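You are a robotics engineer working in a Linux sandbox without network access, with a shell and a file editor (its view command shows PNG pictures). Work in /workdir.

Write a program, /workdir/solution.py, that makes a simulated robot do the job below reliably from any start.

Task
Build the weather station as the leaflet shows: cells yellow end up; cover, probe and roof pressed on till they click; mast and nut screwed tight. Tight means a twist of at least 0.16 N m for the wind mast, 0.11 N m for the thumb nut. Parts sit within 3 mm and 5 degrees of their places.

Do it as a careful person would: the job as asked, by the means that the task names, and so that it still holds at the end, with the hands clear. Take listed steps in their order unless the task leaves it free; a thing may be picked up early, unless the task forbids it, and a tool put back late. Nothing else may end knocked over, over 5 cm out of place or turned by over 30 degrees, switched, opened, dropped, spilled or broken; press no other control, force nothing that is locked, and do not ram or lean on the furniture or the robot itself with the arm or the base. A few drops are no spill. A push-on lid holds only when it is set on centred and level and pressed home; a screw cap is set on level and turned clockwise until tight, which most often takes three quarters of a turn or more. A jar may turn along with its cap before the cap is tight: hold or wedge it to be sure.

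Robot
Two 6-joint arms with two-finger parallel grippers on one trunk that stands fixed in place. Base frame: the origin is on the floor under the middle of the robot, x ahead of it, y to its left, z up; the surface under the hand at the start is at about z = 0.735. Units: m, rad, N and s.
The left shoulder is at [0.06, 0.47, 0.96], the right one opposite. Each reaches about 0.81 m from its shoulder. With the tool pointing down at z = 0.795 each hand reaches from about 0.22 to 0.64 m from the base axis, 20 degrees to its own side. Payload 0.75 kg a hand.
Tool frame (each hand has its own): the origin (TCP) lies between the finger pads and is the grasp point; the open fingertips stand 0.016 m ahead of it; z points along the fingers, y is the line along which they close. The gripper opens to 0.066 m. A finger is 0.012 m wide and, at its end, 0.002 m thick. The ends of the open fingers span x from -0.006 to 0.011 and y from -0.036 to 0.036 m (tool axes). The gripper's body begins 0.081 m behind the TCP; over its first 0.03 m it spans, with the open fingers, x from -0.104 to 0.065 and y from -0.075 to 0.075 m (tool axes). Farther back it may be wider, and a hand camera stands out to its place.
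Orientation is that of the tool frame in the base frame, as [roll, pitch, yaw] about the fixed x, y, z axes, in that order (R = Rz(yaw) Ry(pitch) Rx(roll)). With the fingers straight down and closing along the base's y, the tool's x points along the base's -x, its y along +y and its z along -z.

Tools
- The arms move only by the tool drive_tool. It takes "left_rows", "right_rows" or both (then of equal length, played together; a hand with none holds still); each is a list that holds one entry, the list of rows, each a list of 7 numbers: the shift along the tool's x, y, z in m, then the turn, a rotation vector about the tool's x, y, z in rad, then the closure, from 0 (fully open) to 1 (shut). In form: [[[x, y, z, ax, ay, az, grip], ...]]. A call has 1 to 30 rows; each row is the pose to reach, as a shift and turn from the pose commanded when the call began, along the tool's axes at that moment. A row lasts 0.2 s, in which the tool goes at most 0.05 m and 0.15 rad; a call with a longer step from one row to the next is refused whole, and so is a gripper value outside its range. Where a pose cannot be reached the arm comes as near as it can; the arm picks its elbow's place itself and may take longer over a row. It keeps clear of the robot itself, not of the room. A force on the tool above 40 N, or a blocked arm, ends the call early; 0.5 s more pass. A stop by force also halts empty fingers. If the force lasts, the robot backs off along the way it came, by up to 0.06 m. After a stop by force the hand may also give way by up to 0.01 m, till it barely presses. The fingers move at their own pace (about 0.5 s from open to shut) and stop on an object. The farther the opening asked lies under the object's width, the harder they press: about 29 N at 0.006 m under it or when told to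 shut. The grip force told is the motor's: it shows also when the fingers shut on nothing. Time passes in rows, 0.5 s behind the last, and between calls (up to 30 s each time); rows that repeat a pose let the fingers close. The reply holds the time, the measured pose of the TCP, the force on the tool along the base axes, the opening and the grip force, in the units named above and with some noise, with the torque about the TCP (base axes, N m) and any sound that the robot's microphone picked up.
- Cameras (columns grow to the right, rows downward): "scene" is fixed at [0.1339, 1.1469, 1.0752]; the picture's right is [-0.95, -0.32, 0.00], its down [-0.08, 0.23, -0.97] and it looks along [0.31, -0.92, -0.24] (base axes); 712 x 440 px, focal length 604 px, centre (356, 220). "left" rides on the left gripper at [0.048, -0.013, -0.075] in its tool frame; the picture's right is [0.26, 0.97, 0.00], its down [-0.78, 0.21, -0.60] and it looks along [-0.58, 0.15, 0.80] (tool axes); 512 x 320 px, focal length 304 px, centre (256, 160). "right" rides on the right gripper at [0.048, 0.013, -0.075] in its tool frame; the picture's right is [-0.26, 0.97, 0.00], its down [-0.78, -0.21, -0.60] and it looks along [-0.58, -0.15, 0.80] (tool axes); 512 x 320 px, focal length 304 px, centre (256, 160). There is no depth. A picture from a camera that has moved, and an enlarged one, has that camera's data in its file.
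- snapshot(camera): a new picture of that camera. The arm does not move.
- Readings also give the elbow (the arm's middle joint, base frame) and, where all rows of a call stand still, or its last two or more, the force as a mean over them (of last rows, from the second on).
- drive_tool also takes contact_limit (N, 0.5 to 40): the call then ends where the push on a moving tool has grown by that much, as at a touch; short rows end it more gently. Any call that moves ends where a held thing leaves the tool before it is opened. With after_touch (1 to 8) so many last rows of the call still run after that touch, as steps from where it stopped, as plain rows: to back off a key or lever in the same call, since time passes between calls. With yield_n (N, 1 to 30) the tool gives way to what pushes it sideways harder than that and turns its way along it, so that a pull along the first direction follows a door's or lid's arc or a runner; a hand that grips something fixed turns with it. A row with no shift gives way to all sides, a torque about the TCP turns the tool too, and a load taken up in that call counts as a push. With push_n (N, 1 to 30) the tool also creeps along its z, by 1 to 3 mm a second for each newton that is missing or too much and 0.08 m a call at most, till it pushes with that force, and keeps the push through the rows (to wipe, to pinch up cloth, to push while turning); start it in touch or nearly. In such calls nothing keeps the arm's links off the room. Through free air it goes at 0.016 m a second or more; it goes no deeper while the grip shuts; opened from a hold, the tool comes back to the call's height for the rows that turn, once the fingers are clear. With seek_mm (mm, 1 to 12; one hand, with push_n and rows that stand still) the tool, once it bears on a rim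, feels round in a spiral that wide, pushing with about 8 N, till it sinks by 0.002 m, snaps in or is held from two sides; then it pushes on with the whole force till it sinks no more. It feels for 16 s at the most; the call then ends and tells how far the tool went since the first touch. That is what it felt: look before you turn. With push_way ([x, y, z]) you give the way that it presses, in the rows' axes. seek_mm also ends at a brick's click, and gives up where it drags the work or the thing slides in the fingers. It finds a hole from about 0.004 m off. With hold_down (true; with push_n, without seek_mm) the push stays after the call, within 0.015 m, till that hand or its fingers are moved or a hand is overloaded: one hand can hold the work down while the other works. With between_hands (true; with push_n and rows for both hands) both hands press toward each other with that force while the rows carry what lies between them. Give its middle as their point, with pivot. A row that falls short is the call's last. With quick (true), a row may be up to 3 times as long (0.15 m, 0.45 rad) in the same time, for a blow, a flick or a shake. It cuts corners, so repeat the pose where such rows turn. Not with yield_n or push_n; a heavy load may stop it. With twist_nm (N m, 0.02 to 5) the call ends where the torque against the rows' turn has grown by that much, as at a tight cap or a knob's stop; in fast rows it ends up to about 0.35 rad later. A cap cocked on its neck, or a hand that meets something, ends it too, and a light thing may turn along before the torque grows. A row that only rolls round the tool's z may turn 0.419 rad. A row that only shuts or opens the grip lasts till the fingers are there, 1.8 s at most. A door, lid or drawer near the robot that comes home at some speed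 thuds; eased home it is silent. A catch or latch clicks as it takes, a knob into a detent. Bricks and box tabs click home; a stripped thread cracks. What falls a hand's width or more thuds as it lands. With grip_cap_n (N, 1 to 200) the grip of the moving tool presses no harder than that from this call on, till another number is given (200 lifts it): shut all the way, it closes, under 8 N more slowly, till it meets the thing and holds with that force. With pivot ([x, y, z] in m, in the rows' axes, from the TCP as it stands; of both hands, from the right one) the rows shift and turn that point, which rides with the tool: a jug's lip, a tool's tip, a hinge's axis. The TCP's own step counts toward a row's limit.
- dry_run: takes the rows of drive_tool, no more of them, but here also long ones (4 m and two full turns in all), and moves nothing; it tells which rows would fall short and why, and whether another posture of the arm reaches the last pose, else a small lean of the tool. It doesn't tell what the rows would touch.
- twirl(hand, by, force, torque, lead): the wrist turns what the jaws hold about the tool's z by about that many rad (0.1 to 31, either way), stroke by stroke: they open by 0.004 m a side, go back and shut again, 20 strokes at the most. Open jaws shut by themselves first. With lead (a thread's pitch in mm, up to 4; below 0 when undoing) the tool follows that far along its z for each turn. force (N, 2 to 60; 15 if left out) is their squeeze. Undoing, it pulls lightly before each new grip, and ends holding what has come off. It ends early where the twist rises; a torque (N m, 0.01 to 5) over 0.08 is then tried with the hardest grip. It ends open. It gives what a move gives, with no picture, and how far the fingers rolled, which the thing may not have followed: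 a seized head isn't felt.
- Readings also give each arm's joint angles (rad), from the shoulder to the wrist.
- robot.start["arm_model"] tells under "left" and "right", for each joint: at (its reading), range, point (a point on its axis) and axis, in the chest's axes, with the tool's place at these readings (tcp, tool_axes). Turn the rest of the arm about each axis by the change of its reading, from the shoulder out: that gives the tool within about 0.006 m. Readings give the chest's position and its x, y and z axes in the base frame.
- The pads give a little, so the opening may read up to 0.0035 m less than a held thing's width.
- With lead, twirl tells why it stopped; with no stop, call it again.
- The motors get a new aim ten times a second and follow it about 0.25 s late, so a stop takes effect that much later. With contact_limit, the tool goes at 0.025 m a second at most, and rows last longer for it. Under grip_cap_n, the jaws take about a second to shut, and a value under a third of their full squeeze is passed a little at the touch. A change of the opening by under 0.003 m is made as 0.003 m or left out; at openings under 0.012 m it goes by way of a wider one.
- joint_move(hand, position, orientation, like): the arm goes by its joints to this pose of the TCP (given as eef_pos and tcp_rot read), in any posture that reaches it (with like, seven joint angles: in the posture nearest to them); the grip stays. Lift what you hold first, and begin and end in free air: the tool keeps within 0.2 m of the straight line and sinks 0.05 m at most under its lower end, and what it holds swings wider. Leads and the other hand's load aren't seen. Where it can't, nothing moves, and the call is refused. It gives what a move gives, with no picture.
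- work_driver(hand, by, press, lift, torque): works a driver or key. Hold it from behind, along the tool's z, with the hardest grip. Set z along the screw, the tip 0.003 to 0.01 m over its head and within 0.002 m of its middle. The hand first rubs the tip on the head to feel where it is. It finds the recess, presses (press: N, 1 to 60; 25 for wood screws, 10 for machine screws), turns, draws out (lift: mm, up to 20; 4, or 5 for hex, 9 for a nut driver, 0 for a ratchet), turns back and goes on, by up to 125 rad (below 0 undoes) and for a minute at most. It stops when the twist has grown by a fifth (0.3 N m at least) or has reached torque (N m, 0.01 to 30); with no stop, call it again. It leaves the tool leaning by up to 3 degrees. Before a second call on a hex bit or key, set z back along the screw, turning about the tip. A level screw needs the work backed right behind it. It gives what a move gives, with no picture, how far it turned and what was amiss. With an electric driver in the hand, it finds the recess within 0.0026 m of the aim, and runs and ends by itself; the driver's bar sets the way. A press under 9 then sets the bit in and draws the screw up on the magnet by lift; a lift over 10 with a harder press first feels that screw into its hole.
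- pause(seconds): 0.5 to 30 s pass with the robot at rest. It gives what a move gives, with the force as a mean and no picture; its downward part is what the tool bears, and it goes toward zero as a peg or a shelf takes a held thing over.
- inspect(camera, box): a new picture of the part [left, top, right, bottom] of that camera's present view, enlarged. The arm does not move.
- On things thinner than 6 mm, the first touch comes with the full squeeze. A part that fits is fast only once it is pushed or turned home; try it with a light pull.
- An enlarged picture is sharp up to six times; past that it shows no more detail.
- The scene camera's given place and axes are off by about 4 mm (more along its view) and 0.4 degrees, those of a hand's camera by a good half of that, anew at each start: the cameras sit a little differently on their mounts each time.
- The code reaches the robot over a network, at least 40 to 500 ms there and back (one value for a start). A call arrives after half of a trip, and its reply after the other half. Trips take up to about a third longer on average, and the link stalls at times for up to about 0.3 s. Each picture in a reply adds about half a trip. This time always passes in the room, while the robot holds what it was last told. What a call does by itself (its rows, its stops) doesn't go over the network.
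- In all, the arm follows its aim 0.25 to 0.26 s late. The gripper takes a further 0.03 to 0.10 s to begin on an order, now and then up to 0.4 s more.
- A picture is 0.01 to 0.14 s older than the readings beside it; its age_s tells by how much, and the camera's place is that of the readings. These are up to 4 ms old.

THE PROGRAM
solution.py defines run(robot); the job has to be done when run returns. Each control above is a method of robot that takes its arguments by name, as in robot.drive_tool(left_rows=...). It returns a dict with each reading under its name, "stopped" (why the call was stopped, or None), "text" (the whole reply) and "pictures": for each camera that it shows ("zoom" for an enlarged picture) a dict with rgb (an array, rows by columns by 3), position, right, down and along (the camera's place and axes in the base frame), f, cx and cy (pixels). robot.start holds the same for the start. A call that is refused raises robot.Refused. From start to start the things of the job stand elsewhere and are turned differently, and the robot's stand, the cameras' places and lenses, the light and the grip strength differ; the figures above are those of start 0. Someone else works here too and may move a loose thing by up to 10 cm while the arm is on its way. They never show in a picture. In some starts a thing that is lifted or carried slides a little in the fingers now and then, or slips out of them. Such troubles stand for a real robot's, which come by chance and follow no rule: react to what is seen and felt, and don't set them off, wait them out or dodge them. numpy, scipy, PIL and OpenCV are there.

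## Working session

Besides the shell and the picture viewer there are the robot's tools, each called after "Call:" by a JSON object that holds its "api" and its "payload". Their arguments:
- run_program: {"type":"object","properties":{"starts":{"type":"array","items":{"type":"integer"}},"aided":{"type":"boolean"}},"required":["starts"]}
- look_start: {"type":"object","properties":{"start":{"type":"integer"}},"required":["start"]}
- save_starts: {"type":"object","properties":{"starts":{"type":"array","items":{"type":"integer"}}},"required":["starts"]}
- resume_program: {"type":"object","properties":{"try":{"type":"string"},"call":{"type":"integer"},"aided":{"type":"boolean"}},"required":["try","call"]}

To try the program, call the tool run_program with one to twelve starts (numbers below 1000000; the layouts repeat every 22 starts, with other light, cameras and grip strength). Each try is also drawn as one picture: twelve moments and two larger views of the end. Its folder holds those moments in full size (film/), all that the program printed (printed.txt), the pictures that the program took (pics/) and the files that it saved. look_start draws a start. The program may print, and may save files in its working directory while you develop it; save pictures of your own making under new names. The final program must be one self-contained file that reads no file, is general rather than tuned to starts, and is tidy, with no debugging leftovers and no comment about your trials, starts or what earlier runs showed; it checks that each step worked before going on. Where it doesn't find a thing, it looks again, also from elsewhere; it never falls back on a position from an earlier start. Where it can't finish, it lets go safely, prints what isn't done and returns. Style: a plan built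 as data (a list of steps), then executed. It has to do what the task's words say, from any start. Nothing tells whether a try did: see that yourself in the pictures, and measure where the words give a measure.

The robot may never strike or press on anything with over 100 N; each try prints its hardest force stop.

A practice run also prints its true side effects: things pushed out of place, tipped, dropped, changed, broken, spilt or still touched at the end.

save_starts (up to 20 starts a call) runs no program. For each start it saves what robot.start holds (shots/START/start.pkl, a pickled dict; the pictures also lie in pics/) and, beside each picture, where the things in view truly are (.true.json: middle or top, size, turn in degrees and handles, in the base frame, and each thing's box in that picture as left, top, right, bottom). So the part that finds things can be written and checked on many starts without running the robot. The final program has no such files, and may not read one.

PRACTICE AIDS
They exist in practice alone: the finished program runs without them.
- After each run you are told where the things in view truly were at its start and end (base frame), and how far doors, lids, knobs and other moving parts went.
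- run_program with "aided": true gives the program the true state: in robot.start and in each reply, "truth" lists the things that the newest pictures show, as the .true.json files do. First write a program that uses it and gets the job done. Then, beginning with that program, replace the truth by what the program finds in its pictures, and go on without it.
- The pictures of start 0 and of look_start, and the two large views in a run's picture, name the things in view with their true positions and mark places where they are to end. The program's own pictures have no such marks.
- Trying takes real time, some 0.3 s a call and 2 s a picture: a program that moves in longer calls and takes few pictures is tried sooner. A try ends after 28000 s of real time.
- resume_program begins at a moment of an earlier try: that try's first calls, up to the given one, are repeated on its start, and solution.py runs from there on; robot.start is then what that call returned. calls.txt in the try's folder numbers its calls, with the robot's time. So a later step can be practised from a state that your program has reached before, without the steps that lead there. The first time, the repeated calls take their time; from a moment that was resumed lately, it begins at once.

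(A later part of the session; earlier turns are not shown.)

```bash
cd /workdir && cat src/e_search.py src/f_arm.py
```

```text
# ------------------------------------------------------------ finding things

VOXEL = 3 * MM
TABLE_AREA = np.array([[0.20, -0.57], [0.80, 0.72]])
# The ways a part may rest: (tip about x, tip about y, yaw steps, degrees that they span).
UPRIGHT, UPSIDE_DOWN = (0, 0, 1, 360), (180, 0, 1, 360)
RESTS = {
    "cell": [UPRIGHT, (0, 90, 16, 360), UPSIDE_DOWN],
    "cover": [(90, 0, 12, 180), (0, 90, 12, 180), (0, 0, 12, 180)],
    "probe": [UPRIGHT, (0, 90, 16, 180)],
    "louvre": [UPRIGHT, UPSIDE_DOWN],
    "roof": [UPRIGHT, (160, 0, 6, 360)],
    "tube": [UPRIGHT, (0, 90, 12, 180)],
    "funnel": [UPRIGHT, (0, 59, 12, 360), UPSIDE_DOWN],
    "mast": [UPRIGHT, (0, 94, 48, 360)],
    "rotor": [(0, 0, 12, 120), (180, 0, 12, 120)],
    "ring": [UPRIGHT, (0, 40, 6, 360), (0, 90, 4, 180)],
    "vane": [(0, 0, 48, 360), (80, 0, 48, 360), (-80, 0, 48, 360)],
    "nut": [UPRIGHT, (0, 90, 8, 360), UPSIDE_DOWN],
}


def resting(kind, rotation, place):
    """The pose in which a part, turned so, has its middle over `place` and its lowest point at its height."""
    shape = SHAPES[kind]
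    middle = rotation @ shape.middle
    return pose(np.asarray(place) - [middle[0], middle[1], (shape.points @ rotation[2]).min()], rotation)


def gather_votes(views, colours, area, heights):
    """For each colour, how much of it the views show at each voxel: arrays by z, y and x."""
    size = tuple(int(n) for n in (area[1] - area[0]) / VOXEL)
    total = np.zeros((len(heights), size[1], size[0], len(colours) + 1), np.float32)
    for view in views:
        rgb = cv2.GaussianBlur(view.rgb, (0, 0), 0.7) * view.gain
        layers = np.dstack([likeness(rgb, c) * view.free for c in colours] + [view.free]).astype(np.float32)
        lens = np.array([[view.f, 0, view.centre[0] - 0.5], [0, view.f, view.centre[1] - 0.5], [0, 0, 1]])
        for k, z in enumerate(heights):
            M = lens @ inv(view.T)[:3] @ [[VOXEL, 0, area[0, 0]], [0, VOXEL, area[0, 1]], [0, 0, z], [0, 0, 1]]
            depth = (M[2, 0] * np.arange(size[0]) + M[2, 1] * np.arange(size[1])[:, None] + M[2, 2])[..., None]
            weight = np.where(depth > 0.05, 0.09 / (0.03 + depth ** 2), 0).astype(np.float32)
            total[k] += weight * cv2.warpPerspective(layers, M, size, flags=cv2.INTER_LINEAR | cv2.WARP_INVERSE_MAP)
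    return {c: total[..., k] / (total[..., -1] + 0.2) for k, c in enumerate(colours)}


@functools.cache
def stencils(kind):
    """For each way of resting: its rotation, and weighted voxels in and around the part."""
    shape, found, chance = SHAPES[kind], [], np.random.default_rng(0)
    low, high = shape.points.min(0) - 9 * MM, shape.points.max(0) + 9 * MM
    cloud = chance.uniform(low, high, (30000, 3))
    gap, groups = shape.distance(cloud), []
    colours = sorted({p.colour for p in shape.solids} - {"steel"})
    for colour in colours:
        own = np.min([p.distance(cloud) for p in shape.solids if p.colour == colour], 0)
        groups += [(colour, cloud[own < 0.2 * MM][:120 // len(colours)], 1 / len(colours)),
                   (colour, cloud[(gap > 4 * MM) & (own < 9 * MM)][:200 // len(colours)], -1 / len(colours))]
    for about_x, about_y, steps, span in RESTS[kind]:
        for yaw in np.arange(steps) * span / steps:
            R = rot_z(yaw * DEG) @ rot_y(about_y * DEG) @ rot_x(about_x * DEG)
            entries = []
            for colour, points, weight in groups:
                cells = np.round(apply(resting(kind, R, (0, 0, -VOXEL / 2)), points) / VOXEL).astype(int)
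                cells = cells[(cells[:, 2] >= 0) & (cells[:, 2] < 25)]
                entries += [(colour, cell, weight / len(cells)) for cell in cells]
            found.append((R, entries))
    return found


def likely_poses(kind, votes, area, mat, count):
    """The poses on the mat or the table at which the votes look most like this part."""
    pad, found = 36, []
    colours = {p.colour for p in SHAPES[kind].solids} - {"steel"}
    padded = {c: np.pad(votes[c], ((0, 0), (pad, pad), (pad, pad))) for c in colours}
    rows, columns = next(iter(votes.values())).shape[1:]
    places = np.dstack(np.meshgrid(np.arange(columns), np.arange(rows))) * VOXEL + area[0]
    off_mat = mat.shape.distance(apply(inv(mat.T), np.dstack([places, np.full((rows, columns), mat.middle[2])])))
    for lift, allowed in ((0, off_mat > -4 * MM), (3, off_mat < 15 * MM)):
        seeds = np.any([votes[c][lift:lift + 16].max(0) > 0.4 for c in colours], 0)
        v, u = np.nonzero(allowed & ndimage.maximum_filter(seeds, 1 + 2 * int(SHAPES[kind].radius / 3 / VOXEL)))
        index = np.ravel_multi_index((lift, v + pad, u + pad), next(iter(padded.values())).shape)
        for R, entries in stencils(kind) if len(index) else ():
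            score = np.zeros(len(index), np.float32)
            for colour, (x, y, z), weight in entries:
                score += weight * padded[colour].ravel()[index + (z * (rows + 2 * pad) + y) * (columns + 2 * pad) + x]
            for _ in range(count):
                best = np.argmax(score)
                ground = mat.T[2, 3] - MAT_THICKNESS + lift * VOXEL
                found.append((float(score[best]), resting(kind, R, np.r_[places[v[best], u[best]], ground])))
                score[np.hypot(v - v[best], u - u[best]) < 7] = -1
    spots = []
    for score, T in sorted(found, key=lambda item: -item[0]):
        thing = Thing(kind, T)
        spot = next((s for s in spots if norm((s[0].middle - thing.middle)[:2]) < 22 * MM), None)
        if score > 0.12 and spot is None and len(spots) < count:
            spots.append([thing])
        elif score > 0.12 and spot and len(spot) < 4 and all(norm(t.T[2] - T[2]) > 0.002 or
                                                             t.T[:3, 0] @ T[:3, 0] + t.T[:3, 2] @ T[:3, 2] < 0.3 for t in spot):
            spot.append(thing)
    guesses = [thing for spot in spots for thing in spot]
    if kind in ("probe", "mast"):
        guesses.append(Thing(kind, mat.T @ pose(np.array(HOMES[kind][1]) * MM)))
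    return guesses


def heights_over_ground(points, mat):
    local = apply(inv(mat.T), points)
    on_mat = (np.abs(local[..., :2]) < mat.shape.points[:, :2].max(0)).all(-1)
    return local[..., 2] + np.where(on_mat, 0, MAT_THICKNESS)


def at_home(thing, mat):
    """Whether a part stands in its holder."""
    return thing.kind in HOMES and lean(thing.T) < 15 * DEG \
        and norm(apply(inv(mat.T), thing.T[:3, 3]) - np.array(HOMES[thing.kind][1]) * MM) < 8 * MM


def on_edge(thing, mat):
    """Whether a part lies across the mat's edge."""
    return np.ptp(heights_over_ground(apply(thing.T, thing.shape.points) * [1, 1, 0], mat)) > 0.8 * MAT_THICKNESS


def resting_belief(thing, mat, shift):
    """A prior for a part that rests where it was last thought to be, give or take `shift`."""
    tip = 0.2 if on_edge(thing, mat) or 0.15 < abs(thing.T[2, 2]) < 0.99 or thing.kind == "vane" else 0.03
    return belief(thing, (shift, shift, 3 * MM), (tip, tip, 0.2))


def grounded_belief(thing, mat):
    """A prior for a part that has been fitted roughly; one that seems to rest squarely is first set so."""
    up = thing.T[2, :3]
    square = np.eye(3)[np.argmax(np.abs(up))] * np.sign(up[np.argmax(np.abs(up))])
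    if thing.kind != "cover" and abs(square[2]) < 0.5:
        square = unit(up * [1, 1, 0])
    if on_edge(thing, mat) or thing.kind == "vane" or at_home(thing, mat) or square @ up < math.cos(3.5 * DEG):
        return resting_belief(thing, mat, 2 * MM)
    thing.T = turned(thing.T, swing(thing.T[:3, :3] @ square, UP), thing.middle)
    thing.T[2, 3] -= heights_over_ground(apply(thing.T, thing.shape.points), mat).min()
    return belief(thing, (2 * MM, 2 * MM, 0.8 * MM), (0.003, 0.003, 0.1))


def best_views(thing, views, count):
    """The views that show most of a thing."""
    points = apply(thing.T, thing.shape.skin[::max(1, len(thing.shape.skin) // 60)])
    worth = [view.shows(view.project(points)).mean() ** 2 * view.f / view.depth(thing.middle)
             if view.depth(thing.middle) > 0.05 else 0 for view in views]
    return [views[i] for i in np.argsort(worth)[::-1][:count] if worth[i] > 0.15 * max(worth)]


def colouring(thing, views, scene, unseen=0.0):
    """How well the pixels that a thing would cover have its colours, from 0 to 1."""
    shares = {}
    for view in views:
        eye, around = view.eye, in_line(view.eye, thing, scene)
        corners = view.project(apply(thing.T, thing.shape.points))
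        pixels = np.dstack(np.meshgrid(*np.linspace(corners.min(0), corners.max(0), 22).T)).reshape(-1, 2)
        pixels = pixels[view.shows(pixels)]
        if len(pixels) == 0:
            continue
        pieces, rays = [(p, thing.T) for p in thing.shape.solids] + around, view.rays(pixels)
        entries = np.array([p.entry((eye - T[:3, 3]) @ T[:3, :3], rays @ T[:3, :3]) for p, T in pieces])
        front, rgb = np.where(np.isfinite(entries.min(0)), entries.argmin(0), -1), view.colours(pixels[None])[0]
        for k, piece in enumerate(thing.shape.solids):
            if piece.colour != "steel":
                shares.setdefault(piece.colour, []).extend(likeness(rgb[front == k], piece.colour))
    means = [np.mean(share) for share in shares.values() if len(share) > 8]
    return float(np.prod(means)) ** (1 / len(means)) if means else unseen


def openness(cover, views):
    """Above zero if the cover's foot looks open or its head looks shut; None if neither end shows."""
    grid = np.array(list(itertools.product(np.linspace(-17, 17, 9), np.linspace(-8, 8, 5)))) * MM
    signs = []
    for view, (sign, z) in itertools.product(views, ((1, 0.0), (-1, cover.shape.height))):
        points = apply(cover.T, np.c_[grid, np.full(len(grid), z)])
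        facing, pixels = -sign * unit(view.T[:3, 3] - points.mean(0)) @ cover.T[:3, 2], view.project(points)
        if facing > 0.25 and view.shows(pixels).all():
            rgb = view.colours(pixels[None])[0]
            if np.median(rgb[:, 2] - rgb[:, 0]) > 5:
                signs.append(sign * math.log(78 / np.percentile(rgb[:, 2], 30)))
    return float(np.mean(signs)) if signs else None


def turn_over(thing):
    """Swaps a part's two ends."""
    thing.T = turned(thing.T, math.pi * thing.T[:3, 1], thing.middle)


def overlap(a, b):
    """How deep two things reach into each other."""
    if norm(a.middle - b.middle) > a.shape.radius + b.shape.radius:
        return 0.0
    return max(-x.shape.distance(apply(inv(x.T) @ y.T, np.vstack([y.shape.skin, y.shape.middle]))).min()
               for x, y in ((a, b), (b, a)))


def clear_votes(votes, corner, thing):
    """Takes away the votes on, over and under a known thing."""
    taken = np.zeros(next(iter(votes.values())).shape[1:], np.uint8)
    for piece in thing.shape.solids:
        cells = np.round((apply(thing.T, piece.points)[:, :2] - corner) / VOXEL).astype(np.int32)
        cv2.fillConvexPoly(taken, cv2.convexHull(cells), 1)
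    for volume in votes.values():
        volume[:, ndimage.maximum_filter(taken, 11 if thing.kind == "leaflet" else 3) > 0] = 0


def rate(thing, views, mat, scene):
    """Fits a guess at a resting part to the views; returns how believable it is, from 0 to 1."""
    views = best_views(thing, views, 7)
    if len(views) < 2 or colouring(thing, views, scene) < 0.2:
        return 0.0
    reaches = (12, 10, 8)[:3 if thing.kind in ("cover", "funnel") else 0] + (6, 4, 2.5, 1.5, 1)
    support, _ = fit({thing: resting_belief(thing, mat, 8 * MM)}, views, scene, reaches)[thing]
    gap = 0 if at_home(thing, mat) else heights_over_ground(apply(thing.T, thing.shape.skin), mat).min()
    usual = 0.8 if thing.T[2, 2] < -0.5 else 1.0
    return usual * support * colouring(thing, views, scene) / (1 + (gap / (7 * MM)) ** 2)


def search(wanted, views, mat, scene, area=TABLE_AREA):
    """Looks for loose parts, given as {kind: number}, that are not among the things of the scene."""
    colours = sorted({p.colour for kind in wanted for p in SHAPES[kind].solids} - {"steel"})
    heights = mat.T[2, 3] - MAT_THICKNESS + VOXEL * (0.5 + np.arange(28))
    votes = gather_votes(views, colours, area, heights)
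    found = []
    for least in (0.55, 0.38, 0.18):
        known = scene + found
        solid = [thing for thing in known if thing.kind not in HOLDERS]
        for thing in solid:
            clear_votes(votes, area[0], thing)
        missing = {kind: number - sum(t.kind == kind for t in found) for kind, number in wanted.items()}
        guesses = [thing for kind, number in missing.items() if number
                   for thing in likely_poses(kind, votes, area, mat, number + 2)]
        for rating, _, thing in sorted(((rate(t, views, mat, known), k, t) for k, t in enumerate(guesses)), reverse=True):
            if rating > least and missing[thing.kind] and all(overlap(thing, other) < 4 * MM for other in solid):
                missing[thing.kind] -= 1
                thing.rating = rating
                found.append(thing)
                solid.append(thing)
    return found


def balance(views, table):
    """The gains that give the mat, which fills most of the work area, its usual colour."""
    area = np.array(list(itertools.product(np.linspace(0.44, 0.68, 25), np.linspace(-0.35, 0.45, 80), [table])))
    pixels = [view.project(area)[view.shows(view.project(area))] for view in views]
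    rgb = np.vstack([view.colours(p[None])[0] / view.gain for view, p in zip(views, pixels) if len(p)])
    usual = np.median(rgb, 0)
    for _ in range(4):
        usual = np.median(rgb[np.linalg.norm(rgb - usual, axis=1) < 0.25 * norm(usual)], 0)
    return (np.array([134, 95, 62]) / usual).astype(np.float32)


def find_board(views, table):
    """Finds the mat, and the base on it."""
    votes = gather_votes(views, ["mat"], TABLE_AREA, [table + MAT_THICKNESS])["mat"][0]
    labels, count = ndimage.label(ndimage.binary_opening(votes > 0.5, iterations=3))
    if count == 0:
        raise Trouble("the mat is nowhere to be seen")
    cells = np.argwhere(labels == 1 + np.argmax(np.bincount(labels.ravel())[1:]))[:, ::-1]
    corners = cv2.boxPoints(cv2.minAreaRect(cells.astype(np.float32))) * VOXEL + TABLE_AREA[0]
    along = max(corners[1] - corners[0], corners[2] - corners[1], key=norm)
    R = rot_z(heading(along * -np.sign(along[1])))
    mat = Thing("mat", pose(np.r_[corners.mean(0), table + MAT_THICKNESS] - R @ SHAPES["mat"].middle * [1, 1, 0], R))
    fit({mat: belief(mat, 10 * MM, 0.02)}, views, (), (14, 9, 5, 3, 2))
    rated = []
    for yaw in (0, math.pi):
        base = Thing("base", mat.T @ pose(rotation=rot_z(yaw)))
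        near = best_views(base, views, 16)
        rated.append((fit({base: belief(base, 10 * MM, 0.02)}, near, (), (12, 8, 5, 3, 2, 1))[base][0], yaw, base))
    support, _, base = max(rated)
    if support < 0.5:
        raise Trouble("the station's base is nowhere to be seen")
    return mat, base


# ---------------------------------------------------------------------- arms

ROW_SHIFT, ROW_TURN, MOST_ROWS = 0.045, 0.14, 30
STIFFNESS = np.array([45, 240, 200, 22, 37, 15])    # of the joints, in N m per rad
SPRING, STRIDE_PUSH = 400, 1.5                      # a hand's upward give in N per m, and the push of a blocked step
CLICKS = ("snap", "click")
SWOOP, LEAST_TURN = 12 * MM, np.array([0.005, 0.012, 0.010, 0.008, 0.008, 0.008])


def limb(start, end):
    return Thing("limb", pose(start, rot(swing(UP, unit(end - start)))), LIMB)


class Arm:
    """One arm with its hand, its camera and the part that it holds."""

    def __init__(self, robot, name):
        start = robot.start
        self.robot, self.name, self.side = robot, name, 1 if name == "left" else -1
        self.shoulder = np.add(start["arm_model"][name]["point"][1], start["chest position"])
        self.errors = np.zeros(12)      # joint offsets, then the camera's shift and turn on its mount
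        self.closure, self.load, self.grip, self.clicked, self.other = 0.0, None, None, False, None
        self.take(start)
        self.aim, self.bias, self.adrift = self.read, np.zeros(6), True
        picture = start["pictures"][name]
        self.mount = self.given_mount = inv(self.read) @ camera_pose(picture)
        self.lens, self.frame = picture["f"], np.array(np.shape(picture["rgb"])[1::-1])
        self.gain = np.ones(3, np.float32)

    def take(self, reply):
        rotation = Rotation.from_euler("xyz", reply[f"{self.name}_tcp_rot"]).as_matrix()
        self.read, self.width = pose(reply[f"{self.name}_eef_pos"], rotation), reply[f"{self.name}_width"]
        self.force, self.torque = np.array(reply[f"{self.name}_ft_force"]), np.array(reply[f"{self.name}_torque"])
        self.clicked |= any(word in line for line in reply["text"].splitlines() if "heard" in line for word in CLICKS)
        if self.load:
            self.load.T = self.hand @ self.grip

    @property
    def q(self):
        return inverse(self.shoulder, self.read) + self.errors[:6]

    @property
    def hand(self):
        return forward(self.shoulder, self.q)

    def hold(self, thing):
        """Notes that the hand holds this thing where it now is, or nothing."""
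        self.load, self.grip = thing, thing and inv(self.hand) @ thing.T

    def body(self):
        elbow, wrist, _ = arm_points(self.shoulder, self.q)
        return [Thing("hand", self.hand, hand_shape(round(self.width / MM))), limb(elbow, wrist), limb(self.shoulder, elbow)]

    def in_range(self, q):
        return np.minimum(joint_margin(q), joint_margin(q - self.errors[:6]) + 0.05) > 0

    def joints(self, T):
        """The joint angles for a pose of the hand, or None if it is out of range."""
        q = inverse(self.shoulder, T)
        return q if self.in_range(q) else None

    # Moving

    def play(self, aims):
        """Sends commanded poses as rows; returns the last reply."""
        for first in range(0, len(aims), MOST_ROWS):
            batch = aims[first:first + MOST_ROWS]
            steps = [inv(self.aim) @ T for T in batch]
            rows = [[*map(float, S[:3, 3]), *map(float, rotvec(S[:3, :3])), self.closure] for S in steps]
            reply = self.robot.drive_tool(**{f"{self.name}_rows": [rows]})
            self.take(reply)
            self.other.take(reply)
            self.aim = batch[-1]
            self.adrift |= "out of reach" in reply["text"]
            if reply["stopped"]:
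                self.aim, self.adrift = self.read, True
                break
        return reply

    def slack(self, q):
        """Each joint's usual sag, and half of its backlash."""
        reach = norm((forward(self.shoulder, q)[:3, 3] - self.shoulder)[:2])
        return np.array([0, 0.01 - 0.052 * reach, -0.010, 0, 0, 0]), np.array([0.003, 0.026 * reach, 0.005, 0, 0, 0])

    def rows_for(self, path, pace):
        """Commanded poses that lead through joint waypoints, and the way that each joint last turns."""
        here, commands = self.q, [inverse(self.shoulder, self.aim)]
        lead = commands[0] - here
        for a, b in zip([here] + path, path):
            way = np.sign(b - a) * (np.abs(b - a) > 0.001)
            for q in (a, b):
                sag, backlash = self.slack(q)
                lead = np.where(way, sag + way * backlash + self.bias - self.errors[:6], lead)
                if q is b or np.abs(q + lead - commands[-1]).max() > 0.006:
                    commands.append(q + lead)
        aims = []
        for a, b in zip(commands, commands[1:]):
            for count in itertools.count(1):
                poses = [forward(self.shoulder, q) for q in np.linspace(a, b, count + 1)]
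                steps = np.array([difference(A, B) for A, B in zip(poses, poses[1:])]).reshape(-1, 2, 3)
                if (np.linalg.norm(steps, axis=2) < pace * np.array([ROW_SHIFT, ROW_TURN])).all():
                    break
            aims += poses[1:]
        return aims, way

    def follow(self, path, pace=1.0, free=True):
        """Moves through joint waypoints; in free air, what is missed teaches the arm its slack."""
        aims, way = self.rows_for(path, pace)
        stopped = self.play(aims + aims[-1:])["stopped"]
        if stopped:
            raise Trouble(f"the {self.name} arm was stopped: {stopped}")
        if free:
            miss = np.clip(path[-1] - self.q, -0.02, 0.02) * np.abs(way)
            self.bias = np.clip(self.bias + miss * [0.6, 0.6, 0.5, 0.4, 0.4, 0.4], -0.025, 0.025)

    def line(self, T, start=None):
        """Joint waypoints that take the hand straight to a pose."""
        start = self.hand if start is None else start
        step = difference(start, T)
        count = math.ceil(max(norm(step[:3]) / 0.012, norm(step[3:]) / 0.06, 1e-3))
        return list(inverse(self.shoulder, np.array([between(start, T, (k + 1) / count) for k in range(count)])))

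    def slide(self, T, free=True):
        self.follow(self.line(T), 0.3, free)

    def rebase(self):
        """Commands an absolute pose, so that the rows that follow start from a known aim."""
        self.aim = forward(self.shoulder, inverse(self.shoulder, self.read) + self.slack(self.q)[0])
        mirror = np.where([1, 0, 0, 1, 0, 1], -self.side, 1)
        self.take(self.robot.joint_move(
            hand=self.name, position=self.aim[:3, 3].tolist(), like=np.insert(self.q * mirror, 2, 0).tolist(),
            orientation=Rotation.from_matrix(self.aim[:3, :3]).as_euler("xyz").tolist()))
        self.bias, self.adrift = np.zeros(6), False

    def swoop(self, T, point):
        """Comes down on a pose with each joint turning one way; returns how far a point of the hand is off."""
        end, above = (inverse(self.shoulder, shifted(T, up * UP)) for up in (0, SWOOP))
        way = np.where(end - above > [0, -0.004, 0, 0, 0, 0], 1, -1)      # a shoulder that hardly turns comes from above
        start = end - way * np.maximum(np.abs(above - end), LEAST_TURN)
        self.follow(self.line(shifted(T, SWOOP * UP))[:-1] + [start, end], 0.15)
        note("    swoop", mm(apply(self.hand, point) - apply(T, point)), mm(self.bias))
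        return apply(self.hand, point) - apply(T, point)

    def orbit(self, T, centre, angle):
        """Takes the hand round a vertical axis, to the pose T turned by this angle; returns the twist that it then feels."""
        now = rotvec(self.hand[:3, :3] @ T[:3, :3].T)[2]
        angles = np.linspace(now, angle, 1 + math.ceil(abs(angle - now) / (0.85 * ROW_TURN)))[1:]
        self.follow([inverse(self.shoulder, turned(T, a * UP, centre)) for a in angles], free=False)
        return self.torque[2]

    def settle(self, T, point, tolerance, tries=7):
        """Comes down on a pose until a point of the hand is within a tolerance (x, y, z); tells whether it got there."""
        self.swoop(shifted(T, 6 * MM * UP), point)
        for leniency in np.linspace(1, 2, tries):
            miss = self.swoop(T, point)
            if miss[2] > 5 * MM:
                break
            if norm(miss / tolerance) < leniency:
                return True
        return False

    def pressing(self, q, point):
        """The lead of each joint's aim that makes a point of the hand press down with one newton."""
        heights = [apply(forward(self.shoulder, q + d), point)[2] for d in np.vstack([1e-4 * np.eye(6), np.zeros(6)])]
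        return (heights[6] - np.array(heights[:6])) / 1e-4 / STIFFNESS

    def descent(self, point, floor):
        """Goes on straight down step by step, the shorter the nearer a point of the hand is to the floor's height.

        What resists is met with a growing push on that point.  Yields each step's reply and the push that was in vain.
        """
        height = lambda: apply(self.hand, point)[2]
        top, lead = self.hand, inverse(self.shoulder, self.aim) - self.q
        start, force = height(), 0.0
        while True:
            before = height()
            stride = np.clip(min(start - before - 3 * MM, before - floor - 3 * MM), 2 * MM, 2 * MM if force else 7 * MM)
            q = inverse(self.shoulder, shifted(top, (before - stride - start) * UP))
            aim = forward(self.shoulder, q + lead + force * self.pressing(q, point))
            reply = self.play([between(self.aim, aim, 0.5), aim, aim, aim])
            headway = before - height()
            note("    low", mm(apply(self.hand, point) - apply(top, point))[:2], mm(height() - floor), "f", force, "F", self.force @ rot_z(q[0]))
            stuck = headway < 0.5 * MM
            yield reply, (force + STRIDE_PUSH) * stuck
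            force = min(1.25 * force + 1.2, force + 3) if stuck else max(force - SPRING * (headway - stride), 0.0) * (force > 0)

    def ease(self):
        """Takes all push out of the arm."""
        aim = forward(self.shoulder, self.q + self.slack(self.q)[0] + self.bias - self.errors[:6])
        self.play([between(self.aim, aim, share) for share in (0.3, 0.6, 1, 1)])

    def open_to(self, width):
        self.closure = float(np.clip(1 - width / FULL_OPENING, 0, 1))
        self.play([self.aim] * 2)

    # Looking

    def camera_at(self, q, errors):
        return forward(self.shoulder, q + errors[:6]) @ pose(errors[6:9], rot(errors[9:])) @ self.mount

    @property
    def true_mount(self):
        return pose(self.errors[6:9], rot(self.errors[9:])) @ self.mount

    def look(self, middle=None, radius=None):
        """A new picture; if a ball is given, enlarged to show that ball."""
        if middle is None:
            reply = self.robot.snapshot(camera=self.name)
        else:
            x, y, z = apply(inv(self.hand @ self.true_mount), middle)
            half = np.clip(radius / max(z, 0.02) * self.lens / self.frame[1], 1 / 12, 1 / 2) * self.frame
            centre = np.clip(np.array([x, y]) / max(z, 0.02) * self.lens + self.frame / 2, half, self.frame - half)
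            box = [int(round(edge)) for edge in np.r_[centre - half, centre + half]]
            reply = self.robot.inspect(camera=self.name, box=box)
        picture = reply["pictures"][self.name if middle is None else "zoom"]
        q = inverse(self.shoulder, camera_pose(picture) @ inv(self.given_mount))
        view = View(picture["rgb"], picture["f"], (picture["cx"], picture["cy"]), np.eye(4), self, q)
        self.finish(view)
        return view

    def finish(self, view):
        """Gives a view its calibrated pose and colours, and masks the hand's own fingers."""
        view.T = self.true_mount
        own = [piece.points for piece in hand_shape(round(self.width / MM)).solids[:4]]
        view.free = ~view.cover(own, 3 * view.f / self.lens)
        view.T, view.gain = self.camera_at(view.q, self.errors), self.gain
```

```bash
cd /workdir && cat src/g_room.py src/h_grasp.py
```

```text
# ------------------------------------------------------------- keeping clear

# How far the fingertips, finger roots and parts of the gripper's body keep off things.
HAND_MARGINS = np.array([1.2, 1.2, 4, 4, 7, 9, 7, 4]) * MM
TRAVEL_MARGIN, ARM_MARGIN, CUBE = 16 * MM, 22 * MM, 30 * MM
TRUNK = Shape(block("black", (0, 220), (-700, 700), (735, 850)),
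              *[lathe("black", (140, 850), (140, 930), at=(60, y, 0), sides=12) for y in (470, -470)])


class Room:
    """What one arm has to keep clear of: points on things, and the ground under them."""

    def __init__(self, arm, mat, things, other=None):
        self.arm, self.mat = arm, mat
        x, y = mat.shape.points[:, :2].max(0)
        corners = np.array([(x, y, 0), (-x, y, 0), (-x, -y, 0), (x, -y, 0), (x, y, 0)])
        rim = np.vstack([np.linspace(a, b, 200) for a, b in zip(corners, corners[1:])])
        clouds = [(apply(mat.T, rim), 0), (TRUNK.skin, 0)] + [(apply(t.T, t.shape.skin), 0) for t in things]
        clouds += [(apply(t.T, t.shape.skin[::4]), ARM_MARGIN) for t in (other.body() if other else ())]
        self.points = np.vstack([points for points, _ in clouds])
        self.padding = np.concatenate([np.full(len(points), padding) for points, padding in clouds])
        cubes = np.floor(self.points / CUBE).astype(int)
        _, first, number = np.unique(cubes @ [1, 1000, 1000000], return_index=True, return_inverse=True)
        self.centres = (cubes[first] + 0.5) * CUBE
        self.members = np.split(np.argsort(number), np.cumsum(np.bincount(number))[:-1])
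        self.reaches = np.array([0.87 * CUBE + self.padding[m].max() for m in self.members])

    def gap(self, piece, T, horizon, ground=True):
        """How far a solid is from everything, up to the horizon."""
        normals = T[:3, :3] @ piece.planes[:, :3].T
        offsets = piece.planes[:, 3] - T[:3, 3] @ normals
        gap = min(horizon, heights_over_ground(apply(T, piece.points), self.mat).min()) if ground else horizon
        near = np.flatnonzero(np.linalg.norm(self.centres - apply(T, piece.middle), axis=1)
                              < piece.radius + self.reaches + gap)
        near = near[(self.centres[near] @ normals + offsets).max(1) < self.reaches[near] + gap]
        if len(near):
            index = np.concatenate([self.members[k] for k in near])
            gap = min(gap, ((self.points[index] @ normals + offsets).max(1) - self.padding[index]).min())
        return gap

    def spare(self, q, width, enough, load=None, grip=None, low=False):
        """The room that hand, forearm and load have beyond their margins, up to `enough`.

        With `low`, the fingertips may come down to the ground.
        """
        T, (elbow, wrist, _) = forward(self.arm.shoulder, q), arm_points(self.arm.shoulder, q)
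        solids = [(piece, T, margin) for piece, margin in zip(hand_shape(round(width / MM)).solids, HAND_MARGINS)]
        solids.append((LIMB.solids[0], limb(elbow, wrist).T, 10 * MM))
        solids += [(piece, T @ grip, 0.0) for piece in (load.shape.solids if load else ())]
        for k, (piece, place, margin) in enumerate(solids):
            enough = min(enough, self.gap(piece, place, enough + margin + 1e-9, k > 1 or not low) - margin)
            if enough < 0:
                break
        return enough

    def route(self, goal, chance):
        """Joint waypoints from where the arm is to the goal, or None."""
        arm, start = self.arm, self.arm.q
        places = lambda q: np.array([forward(arm.shoulder, q)[:3, 3], *arm_points(arm.shoulder, q)[:2]])
        spare = lambda q: self.spare(q, arm.width, TRAVEL_MARGIN, arm.load, arm.grip)
        ends = [(places(q)[0], min(spare(q), TRAVEL_MARGIN) - 3 * MM) for q in (start, goal)]

        def clear(q):
            need = min(room + 0.12 * norm(places(q)[0] - end) for end, room in ends)
            return spare(q) >= min(need, TRAVEL_MARGIN - 1e-6)

        def joined(a, b):
            count = 2 + int(np.abs(b - a) @ [0.7, 0.7, 0.5, 0.15, 0.2, 0.1] / 0.02)
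            shares = np.linspace(0, 1, count + 1)[1:-1]
            return all(clear(a + share * (b - a)) for share in sorted(shares, key=lambda s: (s * 4.1) % 1))

        def raised(q):
            T = forward(arm.shoulder, q)
            lifts = [UP * up - T[:3, 2] * back for up, back in ((0.04, 0), (0.03, 0.04), (0.09, 0.03), (0.15, 0.06))]
            return [via for via in (arm.joints(shifted(T, lift)) for lift in lifts) if via is not None]

        def random_vias():
            for _ in range(60):
                q = start + chance.uniform(0, 1) * (goal - start) + chance.normal(0, 0.25, 6)
                T = forward(arm.shoulder, q)
                T[2, 3] = chance.uniform(0.92, 1.15)
                yield from (via for via in [arm.joints(T)] if via is not None)

        if joined(start, goal):
            return [goal]
        trees = [[start]], [[goal]]
        for via in itertools.chain(raised(start), raised(goal), random_vias()):
            if not clear(via):
                continue
            links = [next((path + [via] for path in tree[:12] if joined(path[-1], via)), None) for tree in trees]
            if all(links):
                return links[0][1:] + links[1][-2::-1]
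            for tree, link in zip(trees, links):
                tree += [link] if link else []
        return None


# ------------------------------------------------------------ choosing grasps

PAD = np.array([3.5, 0, 9]) * MM        # the point between the pads that is set on a part's axis
TIP_HEIGHT, BACK_OFF, LIFT, JAW_PLAY, REGRASP_COST = 2 * MM, 45 * MM, 30 * MM, 12 * MM, 3.0
WIDEST_SWEEP = 125 * DEG
TILTS = (0, 10, 20, 28, 35, 40, 44, 48, 51, 54, 57, 61, 66, 73, 80, 90, 100)
# Where a part may be held: the jaws' span and the height of the fingers' lowest corner on it (mm),
# and, if it is not round there, the azimuth from which the hand comes.  With no span, shut fingers press on it.
GRIPS = {
    "cell": [(14, 36, None)], "cover": [(27.4, 36, 0), (46.6, 36, 90)], "probe": [(13.6, 34, None)],
    "louvre": [(52, 2, None)], "roof": [(52, 2, None)], "tube": [(34, 42, None)], "funnel": [(52, 21, None)],
    "mast": [(18, 70, None)], "rotor": [(21.6, 20, None)], "ring": [(22, 2, None)], "vane": [(22, 14, None)],
    "nut": [(26, 2.5, None)], "mast collar": [(27.6, 13, None)],
} | {f"{kind} top": [(0, SHAPES[kind].height / MM + 4, None)] for kind in ("cell", "cover", "probe", "roof")}
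# The same for lying parts, with heights from their axis; then the place along that axis,
# and whether the jaws close on the part's ends.
LYING_GRIPS = {
    "cell": [(14, -5, None, 24, False), (47.6, -5, None, 23.8, True)],
    "cover": [(46.6, 0, 90, 27.5, False), (27.4, 6, 0, 27.5, False), (55, 3, 90, 27.5, True), (55, 13, 0, 27.5, True)],
    "probe": [(13.6, -4.8, None, 36, False)], "tube": [(34, -7, None, 35, False)], "mast": [(18, -6, None, 60, False)],
}


@dataclass(frozen=True)
class Style:
    """A way to hold a part, whatever its turn about its own axis; lengths in mm."""
    tilt: float
    roll: float
    span: float
    low: float
    azimuth: float
    along: float = None
    endwise: bool = False

    @property
    def opening(self):
        return min(self.span * MM + JAW_PLAY, FULL_OPENING) if self.span else 0.0

    def grip(self):
        """The hand's pose in the part's frame, at azimuth zero."""
        height = self.low + 5.3 * abs(math.sin(self.tilt)) + 6 * abs(math.cos(self.tilt))
        grip = pose((0, 0, height * MM), pointing(0, self.tilt, self.roll)) @ pose(-PAD)
        if self.along is None:
            return grip
        return pose((0, 0, self.along * MM), rot_y(90 * DEG) @ rot_z(90 * DEG * self.endwise)) @ grip

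    @property
    def azimuths(self):
        if self.azimuth is None:
            return np.arange(0, 1 if self.endwise else 360, 7.5) * DEG
        return self.azimuth * DEG + np.array([0, math.pi])


@functools.cache
def styles(spot):
    ways = list(itertools.product(TILTS, GRIPS[spot]))
    ways += itertools.product(range(-56, 57, 7), LYING_GRIPS.get(spot, ()))
    return [Style(tilt * DEG, roll, *grip) for tilt, grip in ways for roll in (0, math.pi)]


@functools.cache
def grips(spot):
    """All poses of the hand in a part's frame, and the number of each one's style."""
    found = [(pose(rotation=rot_z(azimuth)) @ style.grip, number)
             for number, style in enumerate(styles(spot)) for azimuth in style.azimuths]
    return tuple(np.array(column) for column in zip(*found))


@dataclass
class Hold:
    """A hand's pose on a part, and the shift by which the open hand gets clear of it."""
    cost: float
    arm: Arm = None
    style: Style = None
    hand: np.ndarray = None
    away: np.ndarray = None


def strain(q):
    """A cost that grows toward the joints' limits and the singular postures."""
    room = np.maximum(np.minimum(q - JOINT_LOW, JOINT_HIGH - q), 0)
    return np.exp(-room / [0.1, 0.1, 0.17, 0.1, 0.13, 0.1]) @ [1.5, 1.5, 4, 1.5, 3, 1.5]


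def ground_lift(hands, openings, mat):
    """How far each of these poses has to be raised to keep the fingertips off the ground."""
    tips = np.vstack([piece.points for piece in hand_shape(0).solids[:2]])
    outward = np.repeat([[0, 0.5, 0], [0, -0.5, 0]], len(tips) // 2, 0)
    tips = np.concatenate([tips + outward * (openings - less)[:, None, None] for less in (0, JAW_PLAY)], 1)
    heights = heights_over_ground(tips @ hands[:, :3, :3].transpose(0, 2, 1) + hands[:, None, :3, 3], mat)
    return np.maximum(TIP_HEIGHT - heights.min(1), 0)


class Site:
    """A pose at which a part is taken or set down, with the best hold there for each arm and style.

    `rise` is the way straight up from there, and `sweep` the turn that a screw needs before it is let go.
    With `spins`, the part may come to stand there turned any way about its axis.  `spot` names other GRIPS
    than the part's usual ones.
    """

    def __init__(self, thing, rooms, rise=LIFT, sweep=0.0, spins=False, spot=None):
        self.thing, self.rooms, self.rise, self.sweep, self.spins = thing, rooms, rise, sweep, spins
        self.styles, self.holds = styles(spot or thing.kind), {}
        T, (local, numbers) = thing.T, grips(spot or thing.kind)
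        hands = (T if thing.kind == "cover" else T @ pose(rotation=rot_z(heading(T[2, :2])))) @ local
        level = (np.abs(hands[:, 2, 1]) < 0.3) & (hands[:, 2, 2] < -0.25)
        self.hands, self.numbers = hands[level], numbers[level]
        self.costs = np.full((len(rooms), len(self.styles)), math.inf)      # too low, until checked
        for row, arm in zip(self.costs, rooms):
            costs, numbers, *_ = self.options(arm, self.hands, self.numbers)
            np.minimum.at(row, numbers, costs)

    def swept(self, hands, share=1.0):
        return turned(np.eye(4), -share * self.sweep * self.thing.T[:3, 2], self.thing.T[:3, 3]) @ hands

    def options(self, arm, hands, numbers):
        """The holds within the arm's range: costs, style numbers, poses, ways out and the joint angles passed."""
        near = arm.in_range(inverse(arm.shoulder, hands))
        hands, numbers = hands[near], numbers[near]
        opening, fuss = np.array([(s.opening, 0.3 * bool(s.roll) + s.endwise) for s in self.styles])[numbers].T
        lift = ground_lift(hands, opening, self.rooms[arm].mat)
        hands = shifted(hands, lift[:, None] * UP)
        last, found = self.swept(hands), []
        poses = [hands, shifted(hands, UP * self.rise), shifted(hands, UP * self.rise / 2)]
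        poses += [self.swept(hands, 0.5), last] if self.sweep else []
        slant = 2 * (hands[:, 2, 2] + 1) + (hands[:, 2, 1] / 0.2) ** 2 + fuss
        for back, up, extra in ((BACK_OFF, 0, 0), (0, LIFT, 0.3), (1.7 * BACK_OFF, 0, 0.4)):
            away = up * UP - back * last[:, :3, 2]
            paths = inverse(arm.shoulder, np.stack(poses + [shifted(last, away / 2), shifted(last, away)], 1))
            good = arm.in_range(paths).all(1) & (np.ptp(paths, axis=1).max(1) < 1 + 2 * self.sweep) & (lift < 5 * MM)
            idle = np.clip(1 - (paths[:, 2, 1] - paths[:, 1, 1]) / (0.25 * self.rise), 0, 3)    # a shoulder at rest sticks
            costs = slant + extra + idle + (strain(paths[:, 0]) + strain(paths).max(1)) / 2
            found.append([column[good] for column in (costs, numbers, hands, away, paths)])
        return [np.concatenate(column) for column in zip(*found)]

    def fits(self, hand, style, away):
        """Whether the fingers can get to the part and close on it without meeting the rest of it."""
        tests = [(1, 0.0, 4 * MM)]
        if not (self.spins and self.thing.kind in ("rotor", "vane")):
            tests += [(0, (style.span + 4) * MM, 0.2 * MM)] + [(share, style.opening, 2 * MM) for share in (0, 0.3, 0.6)]
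        return all(hand_shape(round(width / MM)).distance(
            apply(inv(shifted(hand, share * away)) @ self.thing.T, self.thing.shape.skin)).min() > margin
            for share, width, margin in tests)

    def best(self, arm, style, hands):
        """The cheapest hold, among these poses of the hand, that is within reach and clear."""
        room, best = self.rooms[arm], Hold(math.inf)
        options = zip(*self.options(arm, hands, np.full(len(hands), self.styles.index(style))))
        for cost, _, hand, away, path in sorted(options, key=lambda option: option[0]):
            spare = 10 * MM if cost < best.cost else 0
            for q in path:
                spare = room.spare(q, style.opening, spare, low=True) if spare > 0 else 0
            cost += 2.5 * (1 - spare / (10 * MM)) ** 2
            if spare > 0 and cost < best.cost and self.fits(self.swept(hand), style, away) \
                    and room.spare(path[-1], 0, 3 * MM) >= 3 * MM:
                best = Hold(cost, arm, style, hand, away)
        return best

    def check(self, key):
        """Works out one entry of the costs in full; tells whether that was still to do."""
        if key in self.holds:
            return False
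        side, number = divmod(key, len(self.styles))
        self.holds[key] = self.best(list(self.rooms)[side], self.styles[number], self.hands[self.numbers == number])
        self.costs.flat[key] = self.holds[key].cost
        return True


def cheapest_way(start, goal, stages):
    """The cheapest way to carry a part to its goal, if need be by way of stages: its cost and its legs.

    A leg is the hold that takes the part, the site that it goes to, and the hold there.
    """
    sites = [start, goal] + stages
    while True:
        costs = np.array([site.costs.ravel() for site in sites])
        rests = [np.where(np.arange(len(sites)) == 1, 0, math.inf)]
        for _ in range(3):
            via = (costs + (costs + rests[-1][:, None]).min(0)).min(1) + REGRASP_COST
            rests.append(np.r_[math.inf, 0, via[2:]])
        here, legs, total = 0, [], (costs[0] + costs + rests[-1][:, None]).min()
        while here != 1 and total < math.inf:
            following, key = divmod(int(np.argmin(costs[here] + costs + rests.pop()[:, None])), costs.shape[1])
            legs.append((sites[here], sites[following], key))
            here = following
        ends = [(site, key) for *pair, key in legs for site in pair]
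        if not any(site.check(key) for site, key in ends[:1] + ends[::-1]):
            return total, [(a.holds[key], b, b.holds[key]) for a, b, key in legs]


def first_leg(start, goal, stages):
    cost, legs = cheapest_way(start, goal, [])
    if cost > REGRASP_COST + 2:
        cost, legs = cheapest_way(start, goal, stages())
    if not legs:
        raise Trouble(f"no hand can bring the {start.thing.kind} to its place")
    return legs[0]


def best_hold(site):
    _, legs = cheapest_way(site, site, [])
    if not legs:
        raise Trouble(f"no hand can get at the {site.thing.kind}")
    return legs[0][0]


def widest_sweep(site):
    """The hold from which a hand can go farthest round a standing part, and the two ends of that way."""
    step, axis, ways = 3 * DEG, site.thing.T[:3, 3], []

    def longest(free):
        labels, count = ndimage.label(free)
        return max((np.flatnonzero(labels == k + 1) for k in range(count)), key=len, default=np.zeros(0, int))

    def worth(style, run):
        return min(len(run) * step, WIDEST_SWEEP) - 0.5 * style.tilt - 0.2 * bool(style.roll)

    for arm, style in itertools.product(site.rooms, site.styles):
        azimuths = heading(axis - arm.shoulder) + np.arange(-30, 31) * step
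        hands = np.array([pose(axis, rot_z(azimuth)) for azimuth in azimuths]) @ style.grip
        qs = inverse(arm.shoulder, hands)
        free = arm.in_range(qs) & (strain(qs) < 2.2) & (np.abs(np.gradient(qs, axis=0)).max(1) < 3 * step)
        if style.along is None and style.tilt < 70 * DEG:
            ways.append((worth(style, longest(free)), arm, style, hands, qs, free))
    best = -math.inf, None
    for bound, arm, style, hands, qs, free in sorted(ways, key=lambda way: -way[0]):
        if bound > best[0]:
            run = longest([ok and site.rooms[arm].spare(q, style.opening, 2 * MM) >= 2 * MM for ok, q in zip(free, qs)])
            if len(run) > 3 and worth(style, run) > best[0]:
                for k in run[len(run) // 2], run[-2], run[1]:
                    hold = site.best(arm, style, hands[k:k + 1])
                    if hold.arm:
                        best = worth(style, run), (hold, *np.clip((run[[-1, 0]] - k) * step, -WIDEST_SWEEP, WIDEST_SWEEP))
                        break
    if best[1] is None:
        raise Trouble(f"no hand can turn the {site.thing.kind}")
    return best[1]
```

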